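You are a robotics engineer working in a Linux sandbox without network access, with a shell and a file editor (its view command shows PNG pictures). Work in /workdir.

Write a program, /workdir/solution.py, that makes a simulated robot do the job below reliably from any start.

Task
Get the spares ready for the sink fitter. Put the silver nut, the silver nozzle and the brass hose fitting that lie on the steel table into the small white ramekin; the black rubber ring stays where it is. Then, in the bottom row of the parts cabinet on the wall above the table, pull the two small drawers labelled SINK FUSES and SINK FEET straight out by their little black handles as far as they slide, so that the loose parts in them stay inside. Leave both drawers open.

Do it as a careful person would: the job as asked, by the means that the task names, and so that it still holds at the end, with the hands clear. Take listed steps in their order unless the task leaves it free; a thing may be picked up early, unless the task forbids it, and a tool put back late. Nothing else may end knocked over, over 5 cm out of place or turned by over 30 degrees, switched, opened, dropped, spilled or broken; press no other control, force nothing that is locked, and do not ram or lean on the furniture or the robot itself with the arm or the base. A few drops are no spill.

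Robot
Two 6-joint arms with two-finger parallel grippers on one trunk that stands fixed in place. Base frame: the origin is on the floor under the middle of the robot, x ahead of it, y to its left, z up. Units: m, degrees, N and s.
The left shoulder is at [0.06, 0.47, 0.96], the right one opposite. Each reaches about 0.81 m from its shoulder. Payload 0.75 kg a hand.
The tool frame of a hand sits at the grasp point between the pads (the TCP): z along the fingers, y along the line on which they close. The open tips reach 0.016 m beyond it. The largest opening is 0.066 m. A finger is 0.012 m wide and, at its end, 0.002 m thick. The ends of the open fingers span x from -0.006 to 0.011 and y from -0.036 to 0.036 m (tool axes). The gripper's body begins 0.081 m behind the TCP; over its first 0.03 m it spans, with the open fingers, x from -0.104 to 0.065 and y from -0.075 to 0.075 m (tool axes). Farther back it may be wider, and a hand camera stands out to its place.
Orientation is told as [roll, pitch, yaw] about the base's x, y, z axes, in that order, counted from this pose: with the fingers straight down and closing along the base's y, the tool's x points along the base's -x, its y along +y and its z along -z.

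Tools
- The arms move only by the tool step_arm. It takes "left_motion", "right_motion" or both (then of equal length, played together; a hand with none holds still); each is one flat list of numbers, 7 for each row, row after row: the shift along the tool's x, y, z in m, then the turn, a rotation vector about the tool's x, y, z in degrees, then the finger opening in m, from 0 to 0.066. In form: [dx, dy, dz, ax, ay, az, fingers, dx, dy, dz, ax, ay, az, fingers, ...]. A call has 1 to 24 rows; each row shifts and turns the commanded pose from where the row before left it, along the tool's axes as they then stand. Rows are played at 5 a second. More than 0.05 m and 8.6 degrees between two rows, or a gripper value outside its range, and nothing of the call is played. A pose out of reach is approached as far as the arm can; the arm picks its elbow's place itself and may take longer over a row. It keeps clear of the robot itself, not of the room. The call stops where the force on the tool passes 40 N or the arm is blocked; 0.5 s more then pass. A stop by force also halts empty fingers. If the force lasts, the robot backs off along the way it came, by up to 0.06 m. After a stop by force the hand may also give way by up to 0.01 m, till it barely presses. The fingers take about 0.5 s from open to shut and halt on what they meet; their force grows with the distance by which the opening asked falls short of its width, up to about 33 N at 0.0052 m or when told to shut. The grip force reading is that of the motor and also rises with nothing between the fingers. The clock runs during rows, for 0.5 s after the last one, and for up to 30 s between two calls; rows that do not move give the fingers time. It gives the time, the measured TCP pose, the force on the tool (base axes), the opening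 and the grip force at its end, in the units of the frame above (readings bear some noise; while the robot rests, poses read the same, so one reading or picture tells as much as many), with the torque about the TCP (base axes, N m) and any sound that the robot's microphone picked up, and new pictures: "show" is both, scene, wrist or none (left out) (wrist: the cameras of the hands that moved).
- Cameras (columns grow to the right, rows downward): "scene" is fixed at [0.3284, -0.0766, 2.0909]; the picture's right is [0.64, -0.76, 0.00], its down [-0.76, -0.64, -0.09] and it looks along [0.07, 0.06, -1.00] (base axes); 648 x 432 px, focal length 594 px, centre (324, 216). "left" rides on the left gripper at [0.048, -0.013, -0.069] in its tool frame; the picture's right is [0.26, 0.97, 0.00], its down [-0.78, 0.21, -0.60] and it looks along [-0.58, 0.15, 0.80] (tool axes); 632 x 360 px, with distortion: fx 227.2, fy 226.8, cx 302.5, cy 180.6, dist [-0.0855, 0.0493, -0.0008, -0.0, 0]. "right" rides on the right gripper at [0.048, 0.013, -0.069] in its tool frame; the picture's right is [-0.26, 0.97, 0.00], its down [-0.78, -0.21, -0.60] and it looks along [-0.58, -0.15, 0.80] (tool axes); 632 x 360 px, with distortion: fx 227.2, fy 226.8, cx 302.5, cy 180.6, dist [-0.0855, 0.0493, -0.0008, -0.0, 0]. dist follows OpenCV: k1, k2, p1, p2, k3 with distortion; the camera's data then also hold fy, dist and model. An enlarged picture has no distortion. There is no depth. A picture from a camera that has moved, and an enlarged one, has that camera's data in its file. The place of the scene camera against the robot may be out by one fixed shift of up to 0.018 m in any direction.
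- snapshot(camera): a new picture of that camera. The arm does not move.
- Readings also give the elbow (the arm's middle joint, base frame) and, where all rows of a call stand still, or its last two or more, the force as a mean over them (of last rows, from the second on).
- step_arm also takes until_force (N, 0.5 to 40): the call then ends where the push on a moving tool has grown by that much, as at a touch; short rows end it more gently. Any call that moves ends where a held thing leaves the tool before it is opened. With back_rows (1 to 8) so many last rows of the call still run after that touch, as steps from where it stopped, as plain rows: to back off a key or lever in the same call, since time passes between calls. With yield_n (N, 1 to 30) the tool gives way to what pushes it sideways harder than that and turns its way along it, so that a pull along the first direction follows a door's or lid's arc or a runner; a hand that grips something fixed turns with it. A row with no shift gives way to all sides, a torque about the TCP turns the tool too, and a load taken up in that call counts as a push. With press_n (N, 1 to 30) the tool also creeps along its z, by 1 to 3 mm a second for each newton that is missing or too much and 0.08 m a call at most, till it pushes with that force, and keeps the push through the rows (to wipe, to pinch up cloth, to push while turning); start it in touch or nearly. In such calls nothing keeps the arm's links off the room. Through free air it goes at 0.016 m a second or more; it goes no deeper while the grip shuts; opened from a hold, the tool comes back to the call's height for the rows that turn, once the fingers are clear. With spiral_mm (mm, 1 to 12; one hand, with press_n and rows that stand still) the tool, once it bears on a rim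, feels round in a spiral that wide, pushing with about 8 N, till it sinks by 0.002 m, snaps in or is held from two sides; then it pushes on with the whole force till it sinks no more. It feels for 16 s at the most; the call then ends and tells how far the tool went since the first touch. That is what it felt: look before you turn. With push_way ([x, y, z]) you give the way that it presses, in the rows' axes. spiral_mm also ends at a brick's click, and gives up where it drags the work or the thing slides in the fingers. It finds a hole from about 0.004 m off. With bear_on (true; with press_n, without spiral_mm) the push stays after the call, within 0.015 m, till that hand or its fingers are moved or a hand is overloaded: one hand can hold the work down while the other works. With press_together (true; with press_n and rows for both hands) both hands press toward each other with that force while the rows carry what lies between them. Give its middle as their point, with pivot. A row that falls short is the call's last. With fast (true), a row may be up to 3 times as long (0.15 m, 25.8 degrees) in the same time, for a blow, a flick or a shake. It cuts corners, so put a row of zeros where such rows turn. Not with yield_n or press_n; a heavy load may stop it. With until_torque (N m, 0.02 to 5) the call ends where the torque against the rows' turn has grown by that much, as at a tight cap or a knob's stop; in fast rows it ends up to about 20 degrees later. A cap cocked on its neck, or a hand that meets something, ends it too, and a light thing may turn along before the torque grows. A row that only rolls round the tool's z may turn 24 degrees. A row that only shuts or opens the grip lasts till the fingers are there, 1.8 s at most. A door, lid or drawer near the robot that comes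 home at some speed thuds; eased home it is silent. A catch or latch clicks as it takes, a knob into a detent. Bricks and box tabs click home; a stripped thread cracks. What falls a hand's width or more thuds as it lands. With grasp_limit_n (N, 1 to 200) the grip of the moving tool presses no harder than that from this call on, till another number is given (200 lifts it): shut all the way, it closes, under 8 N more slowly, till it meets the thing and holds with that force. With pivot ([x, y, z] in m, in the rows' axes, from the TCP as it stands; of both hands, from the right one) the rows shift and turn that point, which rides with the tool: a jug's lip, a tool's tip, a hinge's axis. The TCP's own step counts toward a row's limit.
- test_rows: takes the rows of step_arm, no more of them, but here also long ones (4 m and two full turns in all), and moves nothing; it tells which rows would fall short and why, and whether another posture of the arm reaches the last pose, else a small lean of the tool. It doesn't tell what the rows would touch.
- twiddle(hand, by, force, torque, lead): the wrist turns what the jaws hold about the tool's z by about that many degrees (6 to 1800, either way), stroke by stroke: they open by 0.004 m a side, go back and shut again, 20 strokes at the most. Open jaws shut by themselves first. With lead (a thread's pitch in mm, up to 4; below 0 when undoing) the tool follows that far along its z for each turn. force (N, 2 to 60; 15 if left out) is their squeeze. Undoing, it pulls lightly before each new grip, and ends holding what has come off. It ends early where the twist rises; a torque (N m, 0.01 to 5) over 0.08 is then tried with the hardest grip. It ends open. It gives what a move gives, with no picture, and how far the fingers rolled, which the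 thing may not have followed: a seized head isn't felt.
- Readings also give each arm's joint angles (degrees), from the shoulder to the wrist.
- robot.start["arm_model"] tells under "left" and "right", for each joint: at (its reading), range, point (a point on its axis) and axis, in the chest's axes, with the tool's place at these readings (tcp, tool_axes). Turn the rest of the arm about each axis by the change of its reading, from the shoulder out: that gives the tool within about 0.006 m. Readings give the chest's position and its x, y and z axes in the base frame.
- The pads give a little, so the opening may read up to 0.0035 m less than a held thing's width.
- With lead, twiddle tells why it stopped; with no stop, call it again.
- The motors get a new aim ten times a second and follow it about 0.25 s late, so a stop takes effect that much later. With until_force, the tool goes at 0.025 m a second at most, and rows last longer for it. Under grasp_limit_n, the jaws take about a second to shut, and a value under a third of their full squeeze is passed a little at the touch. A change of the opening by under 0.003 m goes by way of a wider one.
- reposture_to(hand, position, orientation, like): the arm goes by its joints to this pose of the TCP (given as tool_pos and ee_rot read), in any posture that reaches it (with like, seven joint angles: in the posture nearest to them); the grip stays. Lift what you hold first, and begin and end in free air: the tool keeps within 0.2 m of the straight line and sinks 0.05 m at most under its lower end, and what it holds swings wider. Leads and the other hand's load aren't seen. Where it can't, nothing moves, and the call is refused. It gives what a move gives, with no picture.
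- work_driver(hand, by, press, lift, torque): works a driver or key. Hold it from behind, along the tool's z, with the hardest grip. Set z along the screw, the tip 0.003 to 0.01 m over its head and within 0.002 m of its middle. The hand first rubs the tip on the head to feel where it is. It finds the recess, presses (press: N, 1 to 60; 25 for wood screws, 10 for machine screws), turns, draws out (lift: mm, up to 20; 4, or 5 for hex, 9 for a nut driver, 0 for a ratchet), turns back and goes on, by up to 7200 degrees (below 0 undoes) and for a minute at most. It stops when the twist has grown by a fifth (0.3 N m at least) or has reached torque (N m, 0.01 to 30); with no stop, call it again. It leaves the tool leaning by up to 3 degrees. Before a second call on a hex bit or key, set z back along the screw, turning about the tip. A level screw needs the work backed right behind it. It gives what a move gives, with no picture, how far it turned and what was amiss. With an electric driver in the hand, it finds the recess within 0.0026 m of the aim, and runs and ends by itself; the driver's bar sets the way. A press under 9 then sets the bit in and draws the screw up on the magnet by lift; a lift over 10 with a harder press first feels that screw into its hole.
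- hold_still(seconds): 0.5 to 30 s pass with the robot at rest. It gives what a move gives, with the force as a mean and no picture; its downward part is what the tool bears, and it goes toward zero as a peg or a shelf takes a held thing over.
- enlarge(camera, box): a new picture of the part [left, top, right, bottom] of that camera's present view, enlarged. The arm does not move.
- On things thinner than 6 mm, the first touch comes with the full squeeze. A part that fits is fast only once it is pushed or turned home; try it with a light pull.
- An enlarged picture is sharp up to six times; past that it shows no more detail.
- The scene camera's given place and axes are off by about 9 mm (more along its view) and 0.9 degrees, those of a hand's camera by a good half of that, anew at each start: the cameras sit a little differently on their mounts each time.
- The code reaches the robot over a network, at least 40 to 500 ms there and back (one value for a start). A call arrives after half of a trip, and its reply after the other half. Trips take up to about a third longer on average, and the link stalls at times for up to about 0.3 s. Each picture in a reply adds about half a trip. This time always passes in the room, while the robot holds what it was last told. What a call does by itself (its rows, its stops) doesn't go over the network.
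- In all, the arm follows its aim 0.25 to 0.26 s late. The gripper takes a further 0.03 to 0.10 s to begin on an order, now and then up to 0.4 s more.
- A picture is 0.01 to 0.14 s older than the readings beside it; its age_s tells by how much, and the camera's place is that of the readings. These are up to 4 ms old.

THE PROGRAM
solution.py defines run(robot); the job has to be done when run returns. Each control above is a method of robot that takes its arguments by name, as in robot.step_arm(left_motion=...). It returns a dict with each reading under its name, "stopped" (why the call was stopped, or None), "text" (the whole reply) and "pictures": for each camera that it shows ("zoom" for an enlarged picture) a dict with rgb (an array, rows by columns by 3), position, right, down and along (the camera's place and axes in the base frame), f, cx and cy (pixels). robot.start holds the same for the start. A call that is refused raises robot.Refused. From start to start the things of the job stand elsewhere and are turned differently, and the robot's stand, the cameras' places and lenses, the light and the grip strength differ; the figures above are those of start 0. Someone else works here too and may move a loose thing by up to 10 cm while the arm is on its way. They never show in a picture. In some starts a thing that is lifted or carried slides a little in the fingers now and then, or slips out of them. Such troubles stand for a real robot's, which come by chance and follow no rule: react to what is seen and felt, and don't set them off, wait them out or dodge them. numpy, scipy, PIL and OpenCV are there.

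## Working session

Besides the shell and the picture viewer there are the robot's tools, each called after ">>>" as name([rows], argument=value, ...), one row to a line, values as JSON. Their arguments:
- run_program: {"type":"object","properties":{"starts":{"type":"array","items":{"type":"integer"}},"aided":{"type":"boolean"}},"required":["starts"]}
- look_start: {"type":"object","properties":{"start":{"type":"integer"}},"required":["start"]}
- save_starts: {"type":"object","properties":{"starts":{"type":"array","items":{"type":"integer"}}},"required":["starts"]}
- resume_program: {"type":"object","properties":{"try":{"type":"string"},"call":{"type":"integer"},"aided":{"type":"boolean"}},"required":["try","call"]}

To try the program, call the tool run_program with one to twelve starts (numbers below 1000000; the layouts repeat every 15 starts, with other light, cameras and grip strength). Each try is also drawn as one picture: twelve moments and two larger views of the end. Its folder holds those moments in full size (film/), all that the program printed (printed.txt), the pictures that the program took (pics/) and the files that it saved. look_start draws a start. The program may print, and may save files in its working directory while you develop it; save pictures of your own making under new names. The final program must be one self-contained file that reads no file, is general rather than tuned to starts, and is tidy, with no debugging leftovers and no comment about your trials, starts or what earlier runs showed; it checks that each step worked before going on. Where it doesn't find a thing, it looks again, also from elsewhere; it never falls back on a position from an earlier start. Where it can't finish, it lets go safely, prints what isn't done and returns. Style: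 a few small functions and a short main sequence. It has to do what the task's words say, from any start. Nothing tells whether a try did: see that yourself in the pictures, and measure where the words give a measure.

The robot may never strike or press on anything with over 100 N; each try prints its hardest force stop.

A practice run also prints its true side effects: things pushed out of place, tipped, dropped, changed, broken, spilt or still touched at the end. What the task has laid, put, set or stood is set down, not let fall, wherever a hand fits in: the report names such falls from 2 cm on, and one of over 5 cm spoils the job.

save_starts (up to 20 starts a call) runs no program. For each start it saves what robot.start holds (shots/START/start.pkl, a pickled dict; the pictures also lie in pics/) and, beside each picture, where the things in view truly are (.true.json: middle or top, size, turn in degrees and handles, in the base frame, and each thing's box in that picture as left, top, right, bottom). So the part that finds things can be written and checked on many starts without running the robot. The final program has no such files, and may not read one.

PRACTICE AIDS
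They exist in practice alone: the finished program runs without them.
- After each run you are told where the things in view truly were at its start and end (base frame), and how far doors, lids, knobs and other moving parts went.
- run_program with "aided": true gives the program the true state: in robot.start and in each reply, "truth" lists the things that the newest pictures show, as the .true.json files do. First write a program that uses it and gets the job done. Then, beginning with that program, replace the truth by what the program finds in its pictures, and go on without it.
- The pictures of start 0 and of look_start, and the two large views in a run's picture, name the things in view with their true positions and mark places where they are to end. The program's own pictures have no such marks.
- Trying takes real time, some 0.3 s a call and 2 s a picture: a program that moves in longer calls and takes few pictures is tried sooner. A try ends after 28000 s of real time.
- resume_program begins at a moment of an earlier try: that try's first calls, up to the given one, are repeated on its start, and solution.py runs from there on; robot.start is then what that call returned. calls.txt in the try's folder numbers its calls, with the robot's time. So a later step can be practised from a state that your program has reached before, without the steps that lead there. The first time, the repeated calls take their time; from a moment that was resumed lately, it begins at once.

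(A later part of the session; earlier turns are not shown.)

View /tmp/m.png

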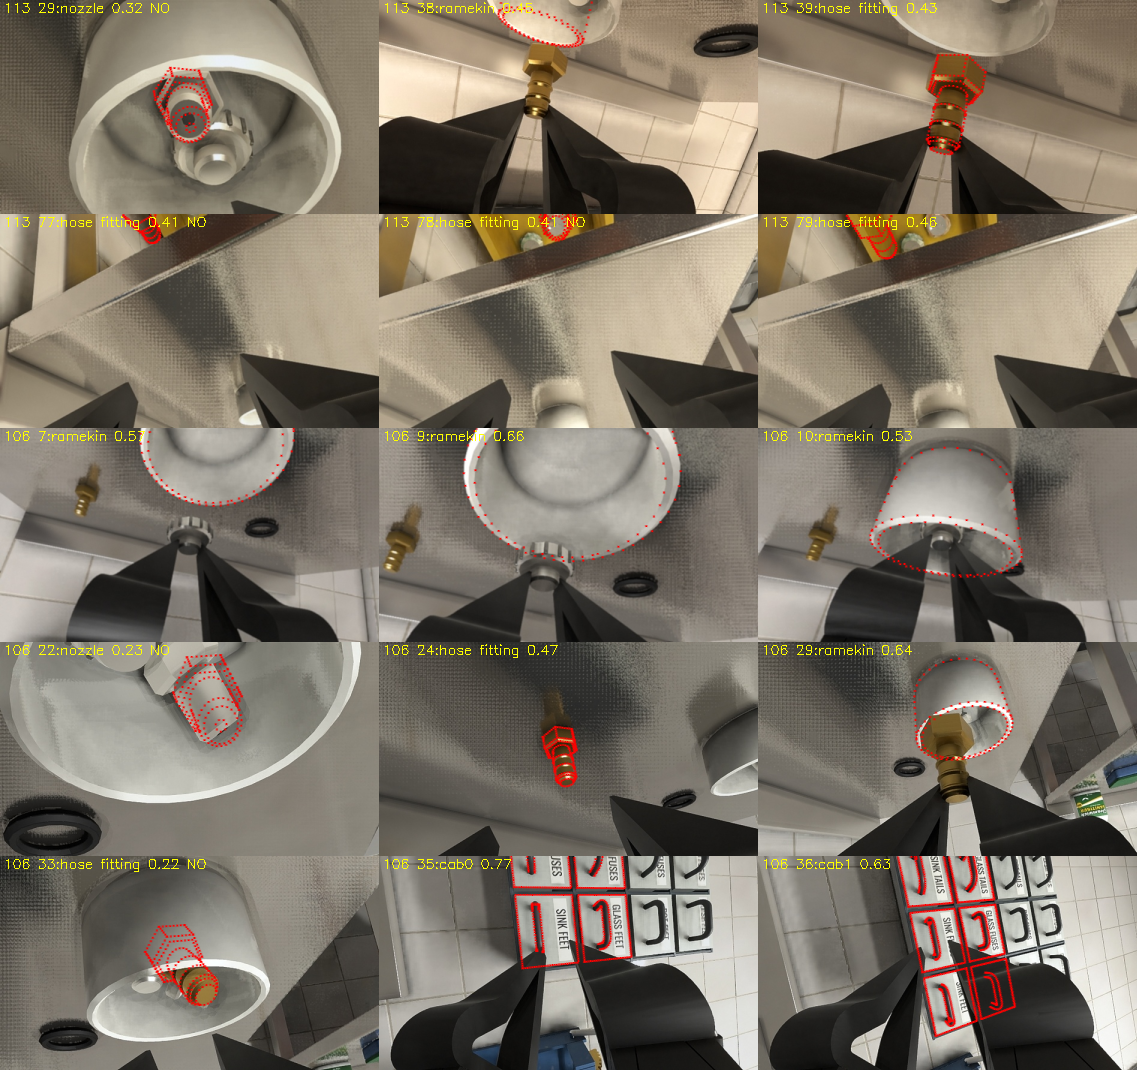

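```bash
cd /workdir; ls; ls dev runs 2>/dev/null; wc -l dev/p*.py dev/x_log.py
```

```text
dev
pics
runs
shots
solution.py
start0
dev:
build.sh
common.py
lib0.py
mont.py
old
ov.py
p1_model.py
p2_sight.py
p3_arm.py
p4_job.py
show.py
showlog.py
t_cab.py
t_dims.py
t_edge.py
t_fing.py
t_flow.py
t_label.py
t_plan.py
t_reach.py
t_room.py
t_surv.py
t_tab.py
tr.sh
vis.py
x_base.py
x_data.py
x_flip.py
x_fric.py
x_job.py
x_log.py
x_truth.py

runs:
002_start2
003_start8
004_start8
005_start4
005_start9
006_start20
007_start21
007_start30
007_start34
008_start30
009_start101
009_start106
009_start113
010_start101
010_start106
010_start113
  140 dev/p1_model.py
  328 dev/p2_sight.py
  184 dev/p3_arm.py
  389 dev/p4_job.py
   90 dev/x_log.py
 1131 total
```

```bash
cd /workdir; cat dev/p1_model.py
```

```text
"""Put three spares into the ramekin, then pull two labelled drawers fully open.

Every place comes from the pictures: known shapes are fitted to their edges, first
with the scene camera and then, close up, with the camera of the working hand.
The constants are the shapes of the robot, the furniture and the parts, in metres.
"""
import itertools
from collections import namedtuple

import cv2
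import numpy as np
from scipy.spatial.transform import Rotation

PARTS = ("nut", "nozzle", "hose fitting")
LABELS = ("SINK FUSES", "SINK FEET")

# The robot.
SHOULDER = {"left": np.array([0.06, 0.47, 0.96]), "right": np.array([0.06, -0.47, 0.96])}
UPPER_ARM, FOREARM, HAND = 0.3059, 0.3, 0.1997
JOINT_LOW = np.radians([-170, -88, 15, -85, -100, -168])
JOINT_HIGH = np.radians([170, 80, 163, 85, 122, 168])
PLATE = np.array([[-0.24, -0.61, 0.0], [0.18, 0.61, 0.835]])
OPEN = 0.066
FINGER_CORNER = np.array([0.008, 0, 0.016])

# The furniture, in the room frame: its origin is on the floor under the handle of the
# cabinet's bottom right drawer, x runs left along the wall and y out of the wall.
TABLE = np.array([[-0.087, -0.165], [0.61, 0.199]])
TABLE_Z, RAMEKIN_FLOOR = 0.88, 0.005
HANDLE_Z, COLUMN, ROW, FRONT, TRAVEL = 1.228, 0.105, 0.085, -0.026, 0.13
CABINET = np.array([[-0.056, -0.19, 1.19], [0.581, FRONT, 1.54]])
FURNITURE = np.array([
    CABINET,
    [[-0.035, -0.19, 1.22], [0.56, 0.004, 1.49]],     # its handles
    [[-1.5, -0.6, 0.0], [1.5, -0.19, 2.5]],           # wall
    [[-0.087, -0.19, 0.0], [0.61, -0.175, 0.96]],     # splashback
    [[-0.35, -0.19, 1.02], [-0.245, -0.065, 1.7]],    # can crusher
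    [[-0.39, -0.19, 1.15], [-0.24, -0.06, 1.7]],      # its head
    [[0.385, 0.43, 0.0], [1.2, 1.5, 0.92]],           # side counter
    [[0.46, 0.45, 0.0], [1.2, 1.5, 1.03]],            # what stands on it
    [[0.6, 0.43, 0.0], [1.2, 1.5, 1.2]],
])
UP = np.array([0.0, 0, 1])


class Trouble(Exception):
    """A step did not work out."""


# ---------------------------------------------------------------- geometry

def rot(axes, angles):
    return Rotation.from_euler(axes, angles, degrees=True).as_matrix()


def frame(place, turn=np.eye(3)):
    """One pose or an array of poses, as 4 x 4 matrices."""
    pose = np.zeros((*np.broadcast_shapes(np.shape(place)[:-1], turn.shape[:-2]), 4, 4))
    pose[..., :3, :3], pose[..., :3, 3], pose[..., 3, 3] = turn, place, 1
    return pose


def apply(pose, points):
    return np.asarray(points) @ np.swapaxes(pose[..., :3, :3], -1, -2) + pose[..., :3, 3]


def length(v):
    return np.linalg.norm(v, axis=-1)


def unit(v):
    return v / np.maximum(length(v), 1e-12)[..., None]


def between(start, end, shares):
    """Poses along the straight way from one pose to another."""
    shares = np.reshape(shares, (-1, 1))
    turn = Rotation.from_matrix(end[:3, :3] @ start[:3, :3].T).as_rotvec()
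    return frame(start[:3, 3] + shares * (end - start)[:3, 3],
                 Rotation.from_rotvec(shares * turn).as_matrix() @ start[:3, :3])


def degrees_apart(a, b):
    return Rotation.from_matrix(a[:3, :3] @ b[:3, :3].T).magnitude() * 180 / np.pi


def levelling(pose):
    """The least turn that brings a pose's z axis upright."""
    return Rotation.align_vectors([UP], [pose[:3, 2]])[0].as_matrix()


def pointing(heading, pitch):
    """Tool axes with level jaws and the fingers `pitch` degrees below the horizon."""
    return rot("ZY", np.stack(np.broadcast_arrays(heading, 90 + pitch), -1))


def forward(side, q):
    """Elbow places and tool poses for joint angles."""
    upper = Rotation.from_euler("ZY", q[..., :2])
    fore = upper * Rotation.from_rotvec(q[..., 2:3] * [0, 1, 0])
    tool = (fore * Rotation.from_euler("ZYZ", q[..., 3:])).as_matrix()
    elbow = SHOULDER[side] + upper.apply(UPPER_ARM * UP)
    return elbow, frame(elbow + fore.apply(FOREARM * UP) + HAND * tool[..., 2], tool)


def inverse(side, pose):
    """Joint angles for tool poses; the elbow comes out straight where they are too far."""
    x, y, z = (pose[..., :3, 3] - HAND * pose[..., :3, 2] - SHOULDER[side]).T
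    bend = np.arccos(np.clip((x * x + y * y + z * z - UPPER_ARM ** 2 - FOREARM ** 2) / (2 * UPPER_ARM * FOREARM), -1, 1))
    lean = np.arctan2(np.hypot(x, y), z) - np.arctan2(FOREARM * np.sin(bend), UPPER_ARM + FOREARM * np.cos(bend))
    fore = Rotation.from_euler("ZY", np.stack([np.arctan2(y, x), lean + bend], -1))
    m = (fore.inv().as_matrix() @ pose[..., :3, :3]).T
    way = np.copysign(1, m[2, 0])
    return np.stack([np.arctan2(y, x), lean, bend, np.arctan2(way * m[2, 1], way * m[2, 0]),
                     way * np.arccos(np.clip(m[2, 2], -1, 1)), np.arctan2(way * m[1, 2], -way * m[0, 2])], -1)


def reachable(q):
    return np.all((q > JOINT_LOW) & (q < JOINT_HIGH), -1) & (abs(q[..., 4]) > 0.15)


def gripper_balls(opening):
    """Balls (x, y, z, radius) in the tool frame that stand for the gripper."""
    balls = [[x, side * (opening / 2 + thick), 0.016 - back, 0] for back in np.linspace(0, 0.06, 16)
             for x in (0.008 + 0.28 * back, -0.003 - 0.36 * back) for thick in (0, 0.002 + 0.42 * back) for side in (-1, 1)]
    balls += [[x, y, -0.09, 0.018] for x in (-0.01, 0.01) for y in np.linspace(-0.062, 0.062, 7)]
    balls += [[0.052, y, -0.08, 0.014] for y in (-0.013, 0.013)]
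    balls += [[-0.098, 0, -0.11, 0.03], [-0.065, 0, -0.12, 0.025]]
    return np.array(balls + [[0, 0, z, 0.038] for z in (-0.125, -0.16, -0.2)])


def box_gap(points, box):
    beyond = np.maximum(box[0] - points, points - box[1])
    return length(np.maximum(beyond, 0)) + np.minimum(beyond.max(-1), 0)


def tube_gap(points, place, inner, outer, top):
    """Distance to an upright tube that stands on the table."""
    section = np.stack([length(points[..., :2] - place[:2]), points[..., 2]], -1)
    return box_gap(section, np.array([[inner, 0], [outer, top]]))
```

```bash
cd /workdir; cat dev/p2_sight.py
```

```text
# ---------------------------------------------------------------- shapes
# A shape gives the points and tangents of the edges that it shows to an eye.

def strokes(lines, step):
    """Points and tangents along polylines."""
    points, tangents = [], []
    for line in map(np.array, lines):
        way = np.r_[0, np.cumsum(length(np.diff(line, axis=0)))]
        at = np.arange(way[-1] % step / 2, way[-1], step)
        points.append(np.stack([np.interp(at, way, axis) for axis in line.T], 1))
        tangents.append(unit(np.diff(line, axis=0))[np.searchsorted(way, at, "right") - 1])
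    return np.concatenate(points), np.concatenate(tangents)


class Turned:
    """A solid given by rings (radius, height in mm), of which the first `hexagons` have six sides."""

    def __init__(self, rings, hexagons=0):
        self.rings, self.hexagons = np.array(rings) / 1000, hexagons
        self.radius, self.height = self.rings.max(0)
        self.loops = [self.ring(k, np.linspace(0, 2 * np.pi, 7 if k < hexagons else 37)) for k in range(len(rings))]
        self.hull, self.middle = np.concatenate(self.loops), UP * self.height / 2

    def ring(self, k, angles):
        radius, height = self.rings[k]
        return np.stack([radius * np.cos(angles), radius * np.sin(angles), height + 0 * angles], -1)

    def resting(self, place, turn=np.eye(3), level=TABLE_Z):
        """Its pose when it rests on a level, turned so, with its middle over `place`."""
        return frame([*(place - turn @ self.middle)[:2], level - (self.hull @ turn[2]).min()], turn)

    def turns(self, fallen):
        """The ways in which it can rest: upright, or else fallen over."""
        upright = [rot("z", yaw) for yaw in ((0, 20, 40) if self.hexagons else (0,))]
        if not fallen:
            return upright
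        tilts = (100,) if self.hexagons else (90, 134)
        lying = [rot("ZYZ", [yaw, tilt, 30]) for tilt in tilts for yaw in range(0, 360, 15)]
        return lying + [turn @ rot("x", 180) for turn in upright]

    def __call__(self, eye):
        lines = list(self.loops)
        for k, (radius, height) in enumerate(self.rings):
            if k and height - self.rings[k - 1, 1] > 0.003:
                graze = np.arccos(radius / max(length(eye[:2]), radius)) * np.array([-1, 1])
                sides = np.arange(6) * np.pi / 3 if k < self.hexagons else np.arctan2(eye[1], eye[0]) + graze
                lines += list(np.stack([self.ring(k - 1, sides), self.ring(k, sides)], 1))
        points, tangents = strokes(lines, self.radius / 7)
        x, y, z = (points + unit(eye - points) * np.linspace(0.001, 3 * self.radius, 40)[:, None, None]).T
        flat = np.cos(np.arctan2(y, x) % (np.pi / 3) - np.pi / 6) / np.cos(np.pi / 6)
        out = np.hypot(x, y) * np.where(z < np.r_[0, self.rings[:, 1]][self.hexagons], flat, 1)
        seen = np.all(out > np.interp(z, self.rings[:, 1], self.rings[:, 0], 0, 0) - 0.0003, 1)
        return points[seen], tangents[seen]


SHAPES = {
    "nut": Turned([(13.8, 0), (13.8, 8.1), (12.5, 9.8), (7.4, 9.8), (7.4, 15.5), (6, 17)]),
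    "nozzle": Turned([(10.7, 0), (10.7, 6.5), (9.4, 8.5), (6.8, 8.5), (6.8, 22.4), (5.3, 24), (1.7, 24)], 3),
    "hose fitting": Turned([(12.5, 0), (12.5, 9.3), (10.8, 10.8), (6.1, 10.8), (7.1, 19.7), (7.1, 27.2),
                            (7.1, 34.4), (6.2, 35.7), (4.8, 38)], 3),
    "ramekin": Turned([(40, 0), (43.5, 42), (39.1, 42)]),
    "ring": Turned([(23, 0), (23, 5), (15.5, 5)]),
}


def fingertips(width):
    corners = np.array([(11.1, 6.8, 2), (8, 1.5, 16), (8, 0, 16), (-1.8, 0, 16), (-6.5, 1.1, 2)]) / 1000
    outline = strokes([(corners + [0, width / 2, 0]) * [1, side, 1] for side in (-1, 1)], 0.0006)
    return lambda eye: outline


def drawer_fronts(handles, step):
    """The shape of the drawer fronts whose handles have their middles at these places."""
    bend = np.linspace(0, np.pi / 2, 6)
    half = np.r_[[[0.028, FRONT, 0]], 0.0125 * np.c_[np.cos(bend), np.sin(bend) - 1, 0 * bend] + [0.0155, 0, 0]]
    bar = np.r_[half, half[::-1] * [-1, 1, 1]]
    face = np.array([[x * 0.0475, FRONT, 0.014 + z * 0.038] for x, z in [(-1, -1), (1, -1), (1, 1), (-1, 1), (-1, -1)]])

    def shape(eye):
        lines = []
        for place in handles:
            flank = 0.004 * unit(np.cross(np.gradient(bar, axis=0), eye - bar - place))
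            lines += [place + bar + flank, place + bar - flank, place + face]
        return strokes(lines, step)
    return shape


def handle_place(column, row=0, pulled=0.0):
    return np.array([column * COLUMN, pulled, HANDLE_Z + row * ROW])


def table_and_cabinet(eye):
    (right, back), (left, front) = TABLE
    edge = strokes([[[x, y, TABLE_Z] for x, y in [(right, back), (right, front), (left, front), (left, back)]]], 0.006)
    fronts = drawer_fronts([handle_place(*cell) for cell in np.ndindex(6, 4)], 0.025)(eye)
    return [np.concatenate(both) for both in zip(edge, fronts)]


# ---------------------------------------------------------------- seeing

# The score is the share of an outline that lies on edges; the merit also counts the outline's length.
Fit = namedtuple("Fit", "score merit pose")


class View:
    """A picture free of distortion, its camera's pose and the run of its edges."""

    def __init__(self, picture, correction=np.eye(4)):
        self.rgb, self.f = picture["rgb"], picture["f"]
        self.size = np.array(self.rgb.shape[1::-1])
        self.centre = np.array([picture["cx"], picture["cy"]]) - 0.5
        self.place(correction @ frame(picture["position"], np.transpose([picture[k] for k in ("right", "down", "along")])))
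        self.fields = {}

    def place(self, pose):
        self.pose, self.eye = pose, pose[:3, 3]

    def project(self, points):
        local = (points - self.eye) @ self.pose[:3, :3]
        return self.centre + self.f * local[..., :2] / np.maximum(local[..., 2:], 1e-3)

    def shows(self, points):
        pixels = self.project(points)
        return np.all((pixels >= 0) & (pixels < self.size - 1), -1)

    def colours(self, points):
        """The picture's colours at a two-dimensional array of points."""
        return cv2.remap(self.rgb, self.project(points).astype(np.float32), None, cv2.INTER_LINEAR).astype(float)

    def edges(self, grain, blur):
        """Per pixel, twice the direction across its edge, as a vector as long as the edge is clear."""
        key = round(2 * max(grain, 1)) / 2, round(blur)
        if key not in self.fields and key[1]:
            self.fields[key] = cv2.GaussianBlur(self.edges(grain, 0), (0, 0), key[1])
        elif key not in self.fields:
            image = cv2.GaussianBlur(np.log(self.rgb.astype(np.float32) + 20), (0, 0), key[0])
            dy, dx = np.gradient(image * key[0], axis=(0, 1))
            double = ((dx + 1j * dy) ** 2).mean(-1)
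            size = np.sqrt(abs(double)) + 1e-9
            usual = cv2.GaussianBlur(size, (0, 0), 6 * key[0]) + 0.004
            double *= np.tanh((size / usual) ** 2 / 2) / size ** 2
            self.fields[key] = np.stack([double.real, double.imag], -1).astype(np.float32)
        return self.fields[key]

    def agreement(self, points, tangents, moves, grain, blur=0.0):
        """How well an outline lies on edges, after each move (a shift and a small turn about its middle)."""
        run = unit(self.project(points + 1e-4 * tangents) - self.project(points))
        across = -(run @ [1, 1j]) ** 2
        weights = np.stack([across.real, across.imag], -1).astype(np.float32).ravel() / len(points)
        scale = self.f / length(points.mean(0) - self.eye)
        edges, axes = self.edges(grain * scale, blur * scale), np.eye(3)[:, None]
        effect = np.concatenate([[points - self.eye], axes + 0 * points, np.cross(axes, points - points.mean(0))])
        effect = (effect @ self.pose[:3, :3]).transpose(2, 0, 1).astype(np.float32)
        scores = []
        for some in np.array_split(np.c_[np.ones(len(moves)), moves].astype(np.float32), len(moves) // 1000 + 1):
            x, y, depth = some @ effect
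            zoom, (cx, cy) = np.float32(self.f) / np.maximum(depth, 1e-3), self.centre.astype(np.float32)
            found = cv2.remap(edges, x * zoom + cx, y * zoom + cy, cv2.INTER_LINEAR)
            scores.append(found.reshape(len(some), -1) @ weights)
        return np.concatenate(scores)

    def outline(self, shape, pose):
        points, tangents = shape(apply(np.linalg.inv(pose), self.eye))
        return apply(pose, points), tangents @ pose[:3, :3].T

    def leeway(self, point, across, along, tilt=0, yaw=0):
        """Rows of moves: so far across and along the line of sight, so many degrees of tilt and of yaw."""
        ray = unit(point - self.eye)
        side = unit(np.cross(ray, self.pose[:3, 0]))
        moves = np.diag(np.radians([0, 0, 0, tilt, tilt, yaw]))
        moves[:3, :3] = across * side, across * np.cross(ray, side), along * ray
        return moves

    def fit(self, shape, pose, leeway, grain, blur, tries=2000, rounds=16):
        """The pose, within the leeway, at which a shape lies best on the edges."""
        random = np.random.default_rng(0)
        points, tangents = self.outline(shape, pose)
        shares = random.uniform(-1, 1, (tries, len(leeway)))
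        for width in np.linspace(blur, 0, rounds):
            best = shares[np.argsort(-self.agreement(points, tangents, shares @ leeway, grain, width))[:40]]
            a, b, c = best[random.integers(40, size=(3, 400))]
            stray = random.uniform(0, 1, (400, 1)) * (b - c) + 0.02 * width / blur * random.normal(size=a.shape)
            shares = np.r_[best, np.clip(a + stray, -1, 1)]
        move, middle = best[0] @ leeway, points.mean(0)
        pose = frame(middle + move[:3], Rotation.from_rotvec(move[3:]).as_matrix()) @ frame(-middle) @ pose
        points, tangents = self.outline(shape, pose)
        score = self.agreement(points, tangents, np.zeros((1, 6)), grain)[0] / max(self.shows(points).mean(), 0.6)
        return Fit(score, (score - 0.15) * np.sqrt(len(points)), pose)


def best_of(fits, count=1):
    return sorted(fits, key=lambda fit: -fit.merit)[:count]


def right_colour(view, name, pose):
    """Whether what lies at this pose is brass, black or silver, as the thing of that name is."""
    shape = SHAPES[name]
    body = shape.hull * [0.75, 0.75, 1] if name != "ring" else shape.ring(1, np.arange(40)) * [0.85, 0.85, 1]
    around = apply(pose, shape.middle) + 2 * shape.radius * np.c_[np.cos(np.arange(60)), np.sin(np.arange(60)), np.zeros(60)]
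    around = around[view.shows(around)]
    if not len(around):
        return False
    own, table = (np.median(view.colours(points[None])[0], 0) + 10 for points in (apply(pose, body), around))
    red, green, blue = np.log(own / table)
    return green < -0.15 if name == "ring" else (red - blue > 0.4) == (name == "hose fitting")


def lettering(ink):
    """Writing, cropped and brought to a standard size and contrast."""
    rows, columns = np.flatnonzero(ink.max(1) > 0.5), np.flatnonzero(ink.max(0) > 0.5)
    ink = cv2.resize(ink[rows[0]:rows[-1] + 1, columns[0]:columns[-1] + 1], (100, 12), interpolation=cv2.INTER_AREA)
    ink = cv2.GaussianBlur(ink, (0, 0), 0.8)
    return (ink - ink.mean()) / (ink.std() + 1e-6)


def label_misfit(view, room, handle, text):
    """How unlike the text the label over a handle is, with the letters' widths left free."""
    x, z = np.meshgrid(np.linspace(0.039, -0.039, 260), np.linspace(0.0435, 0.0235, 66))
    grey = view.colours(apply(room, handle + np.stack([x, FRONT + 0 * x, z], -1))).mean(-1)
    dark, light = np.percentile(grey, [3, 80])
    if light < dark + 20:
        return np.inf
    typed = cv2.putText(np.zeros((80, 45 * len(text)), np.uint8), text, (10, 60), cv2.FONT_HERSHEY_SIMPLEX, 2, 255, 7)
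    seen, wanted = lettering(np.clip((light - grey) / (light - dark), 0, 1)), lettering(typed / 255)
    total = np.r_[0, np.full(99, np.inf)]
    for cost in ((seen[:, :, None] - wanted[:, None]) ** 2).mean(0):
        total = cost + np.min([total + 0.3, np.r_[np.inf, total[:-1]], np.r_[np.inf, np.inf, total[:-2]] + 0.3], 0)
    return total[-1] / 100


class World:
    """The room and the things on its table, as last seen."""

    def __init__(self, robot):
        self.robot = robot
        self.things = {}    # name: pose, of what stands on the table
        self.stowed = {}    # name: pose from the ramekin's middle, of the parts that are in it
        self.pulled = {}    # column: how far that drawer of the bottom row is out
        self.find_room()

    def find_room(self):
        """Fit the table and the cabinet, and correct the scene camera so that they come out level."""
        for picture in (self.robot.start, None, None):
            view = View((picture or self.robot.snapshot(camera="scene"))["pictures"]["scene"])
            guesses = [frame([0.6, 0, 0], rot("z", yaw)) @ frame([-0.2, 0, 0]) for yaw in range(0, 181, 5)]
            rough = [view.fit(table_and_cabinet, pose, np.diag([0.25, 0.25, 0.01, 0, 0, 0.05]), 0.002, 0.008, 12000, 8)
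                     for pose in guesses]
            fit, = best_of(view.fit(table_and_cabinet, fit.pose, view.leeway(fit.pose[:3, 3] + UP, 0.025, 0.06, 3, 3),
                                    0.002, 0.006, 10000, 30) for fit in best_of(rough, 5))
            if fit.score > 0.27:
                self.correction = frame(view.eye, levelling(fit.pose)) @ frame(-view.eye)
                self.correction[2, 3] -= (self.correction @ fit.pose)[2, 3]
                self.room, self.eye = self.correction @ fit.pose, apply(self.correction, view.eye)
                return
        raise Trouble("the table and the cabinet were not found")

    def places(self, step, margin):
        """A grid of places on the table."""
        low, high = TABLE + [[margin], [-margin]]
        lines = [np.linspace(a, b, int((b - a) / step) + 2) for a, b in zip(low, high)]
        return apply(self.room, list(itertools.product(*lines, [TABLE_Z])))

    def middle(self, name):
        return apply(self.things[name], SHAPES[name].middle)

    def table_view(self, zoom=4):
        """The scene camera's view of the table, pieced together from enlargements."""
        view = View(self.robot.snapshot(camera="scene")["pictures"]["scene"], self.correction)
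        spots = np.concatenate([self.places(0.02, 0) + height * UP for height in (0, 0.04)])
        pixels, tile = view.project(spots[view.shows(spots)]).astype(int), view.size // zoom
        low = np.maximum(pixels.min(0) - 3, 0)
        corners = np.minimum(low + np.unique((pixels - low) // tile, axis=0) * tile, view.size - tile)
        low, high = corners.min(0), corners.max(0) + tile
        rgb = cv2.resize(view.rgb[low[1]:high[1], low[0]:high[0]], None, fx=zoom, fy=zoom)
        for corner in corners:
            box = [int(v) for v in (*corner, *corner + tile)]
            piece = self.robot.enlarge(camera="scene", box=box)["pictures"]["zoom"]
            x, y = (corner - low) * zoom
            patch = rgb[y:y + view.size[1], x:x + view.size[0]]
            patch[:] = np.clip(piece["rgb"] * np.median((patch + 1.0) / (piece["rgb"] + 1.0), (0, 1)), 0, 255)
        return View({**piece, "rgb": rgb, "cx": piece["cx"] + x, "cy": piece["cy"] + y}, self.correction)

    def behind_cabinet(self, point):
        ray = apply(np.linalg.inv(self.room), np.linspace(point, self.eye, 60))
        return box_gap(ray, CABINET).min() < 0.004

    def search(self, view, name, fallen):
        """The likeliest poses of a thing on the table."""
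        shape, fits = SHAPES[name], []
        slide = np.c_[0.06 * self.room[:3, :2].T, np.zeros((2, 3))]
        for place in self.places(0.125, 0.06):
            fits += best_of((view.fit(shape, shape.resting(place, turn), slide, 0.0005, 0.001, 8000, 4)
                             for turn in shape.turns(fallen)), 2)
        fits = [fit for fit in fits if not self.behind_cabinet(apply(fit.pose, shape.middle))]
        return [view.fit(shape, fit.pose, view.leeway(fit.pose[:3, 3], 0.002, 0.01, 3, 10), 0.0005, 0.0005, 500, 8)
                for fit in best_of(fits, 8)]

    def survey(self, parts):
        """Look for the ramekin, the ring and these parts with the scene camera."""
        view, seen = self.table_view(), {}
        for fallen, names in ((False, ["ramekin", "ring"]), (False, parts), (True, parts)):
            fits = [(name, fit) for name in names if name not in seen for fit in self.search(view, name, fallen)]
            for name, fit in sorted(fits, key=lambda pair: -pair[1].merit):
                place = apply(fit.pose, SHAPES[name].middle)
                free = all(length((place - self.middle(other))[:2]) > SHAPES[other].radius + 0.005 for other in seen)
                if name not in seen and free and fit.score > 0.33 and right_colour(view, name, fit.pose):
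                    seen[name] = fit
                    self.things[name] = SHAPES[name].resting(place, fit.pose[:3, :3] if fallen else np.eye(3))
        return seen

    def tubes(self, skip=()):
        """The things on the table and in the ramekin as upright tubes: middle, inner and outer radius, top."""
        things = {name: frame(self.middle("ramekin")) @ pose for name, pose in self.stowed.items() if "ramekin" in self.things}
        for name, pose in {**things, **self.things}.items():
            if name not in skip:
                hull, middle = apply(pose, SHAPES[name].hull), apply(pose, SHAPES[name].middle)
                yield middle, 0.038 if name == "ramekin" else -1, length((hull - middle)[:, :2]).max(), hull[:, 2].max()

    def gaps(self, points, skip=()):
        """Distances from points to the furniture, less a margin, and to the things on the table."""
        local = apply(np.linalg.inv(self.room), points)
        drawers = [np.array([[column * COLUMN - 0.05, -0.1, 1.19], [column * COLUMN + 0.05, out + 0.004, 1.28]])
                   for column, out in self.pulled.items()]
        gaps = [box_gap(local, box) - 0.012 for box in [*FURNITURE, *drawers]]
        gaps += [box_gap(local, np.c_[TABLE, [0, TABLE_Z]]) + 0.004, box_gap(points, PLATE) - 0.01]
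        return np.min(gaps + [tube_gap(points, *tube) for tube in self.tubes(skip)], 0)
```

```bash
cd /workdir; cat dev/p3_arm.py
```

```text
# ---------------------------------------------------------------- moving

def hand_balls(opening, load):
    if not load:
        return gripper_balls(opening)
    hull = apply(load[1], SHAPES[load[0]].hull[::3])
    return np.r_[gripper_balls(opening), np.c_[hull, np.zeros(len(hull))]]


class Arm:
    """One arm. Its goals are true tool poses; `error` leads from the pose that it reads to the true one."""

    def __init__(self, side, world):
        self.side, self.world, self.robot = side, world, world.robot
        self.read(self.robot.start)
        self.aim, self.grip = self.reading, OPEN
        self.sag, self.slack, self.error = np.zeros(6), np.zeros(6), np.eye(4)
        self.lens = View(self.robot.start["pictures"][side], np.linalg.inv(self.reading))
        self.mount = Fit(0, 0, np.eye(4))
        self.load = None    # the name of the part in the hand and its pose in the tool frame

    def read(self, reply):
        turn = rot("xyz", reply[self.side + "_ee_rot"]) @ np.diag([-1.0, 1, -1])
        self.reading, self.width = frame(reply[self.side + "_tool_pos"], turn), reply[self.side + "_grip_width"]

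    @property
    def pose(self):
        return self.reading @ self.error

    def joints(self, poses):
        return inverse(self.side, poses @ np.linalg.inv(self.error))

    def clearance(self, q, opening, skip=()):
        """Least gap, for each row of joint angles, between the arm with its load and all else."""
        balls = hand_balls(opening, self.load)
        elbow, tool = forward(self.side, q)
        tool = tool @ self.error
        hand = balls[:, :3] @ tool[:, :3, :3].transpose(0, 2, 1) + tool[:, None, :3, 3]
        links = [np.linspace(elbow, end, 8, axis=1) for end in (apply(tool, -HAND * UP), (elbow + SHOULDER[self.side]) / 2)]
        gaps = self.world.gaps(np.concatenate([hand, *links], 1), skip)
        return (gaps - np.r_[balls[:, 3], np.full(16, 0.045)]).min(1)

    def play(self, poses, **options):
        """Send the commanded pose through these poses. False if the arm stopped on the way."""
        steps = [self.aim]
        for pose in poses:
            parts = int(max(length((pose - steps[-1])[:3, 3]) / 0.045, degrees_apart(pose, steps[-1]) / 8)) + 1
            steps += list(between(steps[-1], pose, np.arange(1, parts + 1) / parts))
        for first in range(1, len(steps), 24):
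            rows = []
            for pose in steps[first:first + 24]:
                step, self.aim = np.linalg.inv(self.aim) @ pose, pose
                rows += [*step[:3, 3], *Rotation.from_matrix(step[:3, :3]).as_rotvec(degrees=True), self.grip]
            reply = self.robot.step_arm(**{self.side + "_motion": [float(v) for v in rows]}, **options)
            self.read(reply)
            stopped = reply["stopped"] or "short" in reply["text"]
            if stopped:
                self.aim, self.slack = self.reading, -self.sag
            if self.load and self.width < 0.004:
                name, self.load = self.load[0], None
                raise Trouble(f"the {name} slipped out of the fingers")
            if stopped:
                return False
        return True

    def follow(self, path, pace):
        """Go along a path of joint angles, the command leading by the joints' sag and friction."""
        reach = length((self.reading[:3, 3] - SHOULDER[self.side])[:2])
        band = np.radians([0.17, 1.85 * reach, 0.4, 0.2, 0.3, 0.3])
        self.sag = np.clip(inverse(self.side, self.aim) - inverse(self.side, self.reading) - self.slack, -0.045, 0.045)
        strides = np.maximum(length(np.diff(forward(self.side, path)[1][:, :3, 3], axis=0)) / pace,
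                             abs(np.diff(path, axis=0)).max(1) / (3.5 * pace))
        way = np.r_[0, np.cumsum(strides + 1e-6)]
        t = np.linspace(0, 1, int(1.2 * way[-1]) + 3)
        q = np.stack([np.interp((t + t * t * (3 - 2 * t)) / 2 * way[-1], way, joint) for joint in path.T], 1)
        commands = []
        for k in range(len(q)):
            ahead = np.clip((q[min(k + 3, len(q) - 1)] - q[k]) / np.radians(0.15), -1, 1) ** 3
            self.slack = self.slack + ahead * band - abs(ahead) * self.slack
            commands.append(q[k] + self.sag + self.slack)
        commands = np.array(commands)
        commands[:, 2] = np.maximum(commands[:, 2], 0.15)
        return self.play(forward(self.side, commands)[1])

    def glide(self, goal, pace=0.012):
        """Go straight to a pose."""
        path = self.joints(between(self.pose, goal, np.linspace(0, 1, 9)))
        if path[:, 2].min() < 0.15 or np.ptp(np.sign(path[:, 4])):
            raise Trouble(f"out of the {self.side} arm's reach")
        return self.follow(path, pace)

    def settle(self, goal, within, pace=0.012):
        """Glide to a pose until the readings agree with it. True if they came to."""
        for _ in range(6):
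            askew = degrees_apart(goal, self.pose) > 2
            if length((goal - self.pose)[:3, 3]) < within and not askew:
                break
            self.glide(goal if askew else frame(goal[:3, 3], self.pose[:3, :3]), pace)
        return length((goal - self.pose)[:3, 3]) < within + 0.002

    def fingers(self, opening):
        self.grip = float(np.clip(opening, 0, OPEN))
        self.play([self.aim] * 3)

    def detour(self, end, skip):
        """A path of joint angles to `end`: the direct one if it is clear, else one by way of a third posture."""
        start, random = inverse(self.side, self.reading), np.random.default_rng(0)
        first, last = self.clearance(np.array([start, end]), self.grip, skip)
        best, best_path = -0.02, None
        for spread in np.linspace(0, 1, 300) ** 2 * 0.7:
            via = (start + end) / 2 + spread * random.normal(size=6)
            if spread and (not reachable(via) or via[4] * end[4] < 0 or via[2] < min(start[2], end[2])):
                continue
            path = np.r_[np.linspace(start, via, 16), np.linspace(via, end, 16)[1:]]
            way = np.r_[0, np.cumsum(length(np.diff(forward(self.side, path)[1][:, :3, 3], axis=0)))]
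            wanted = np.minimum(0.025, np.minimum(first + 0.1 * way, last + 0.1 * (way[-1] - way)))
            spare = (self.clearance(path, self.grip, skip) - wanted).min()
            if spare > best:
                best, best_path = spare, path
            if best > -0.002:
                break
        if best_path is None:
            raise Trouble(f"no clear way for the {self.side} arm")
        return best_path

    def travel(self, goal, skip=()):
        """Go through free air to a pose."""
        end = self.joints(goal)
        if end[4] * inverse(self.side, self.reading)[4] < 0:
            self.flip_wrist(np.sign(end[4]))
        for _ in range(4):
            if self.follow(self.detour(end, skip), 0.022 if self.load else 0.035):
                return
            if length((goal - self.pose)[:3, 3]) < 0.02:
                return
        raise Trouble(f"the {self.side} arm keeps being stopped")

    def folded(self, lean, bend, wrist):
        """A tool pose over the robot's own plate, clear of the room."""
        q = np.radians([-70 if self.side == "left" else 70, lean, bend, 0, wrist, 0])
        return forward(self.side, q)[1]

    def flip_wrist(self, way):
        """Bend the wrist through straight to its other side: down for the table, up for the drawers."""
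        self.travel(self.folded(-10, 102, -30 * way) @ self.error)
        goal = self.folded(-10, 102, 30 * way)
        turn = Rotation.from_matrix(goal[:3, :3] @ np.diag([-1.0, 1, -1])).as_euler("xyz", degrees=True)
        like = [70, -21, 0, 113, 0, 30 * way, 0]
        self.read(self.robot.reposture_to(hand=self.side, position=goal[:3, 3].tolist(), orientation=turn.tolist(), like=like))
        self.aim = goal
        if degrees_apart(goal, self.reading) > 10:
            self.aim = self.reading
            raise Trouble(f"the {self.side} wrist did not come round")

    def rest(self):
        goal = self.folded(-16, 107, 74) @ self.error
        if length((goal - self.pose)[:3, 3]) > 0.04:
            self.travel(goal)

    def look(self, point, radius):
        """The hand camera's view of a ball round a point."""
        point, size = apply(np.linalg.inv(self.pose), point), self.lens.size
        half = size / 2 * np.clip(2 * radius * self.lens.f / length(point - self.lens.eye) / size[1], 0.25, 1)
        middle = np.clip(self.lens.project(apply(self.mount.pose, point)), half, size - half)
        box = [int(v) for v in (*middle - half, *middle + half)]
        picture = self.robot.enlarge(camera=self.side, box=box)["pictures"]["zoom"]
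        self.reading = View(picture).pose @ np.linalg.inv(self.lens.pose)
        return View(picture, self.pose @ np.linalg.inv(self.reading @ self.mount.pose))

    def calibrate(self):
        """Learn from the fingertips how the camera sits on the hand, unless that is well known."""
        if self.mount.score < 0.9:
            view = self.look(apply(self.pose, 0.01 * UP), 0.04)
            shape, pose = fingertips(self.width), self.pose
            pose = view.fit(shape, pose, view.leeway(pose[:3, 3], 0.016, 0.02), 0.0003, 0.0012, 60000).pose
            fit = view.fit(shape, pose, view.leeway(pose[:3, 3], 0.002, 0.004), 0.0003, 0.0003)
            if fit.score > max(self.mount.score, 0.5):
                self.mount = fit._replace(pose=self.mount.pose @ np.linalg.inv(self.pose) @ fit.pose)

    def correct(self, move):
        """Take note that the hand, with all that it sees, truly lies moved by this much."""
        self.error = np.linalg.inv(self.reading) @ move @ self.pose
```

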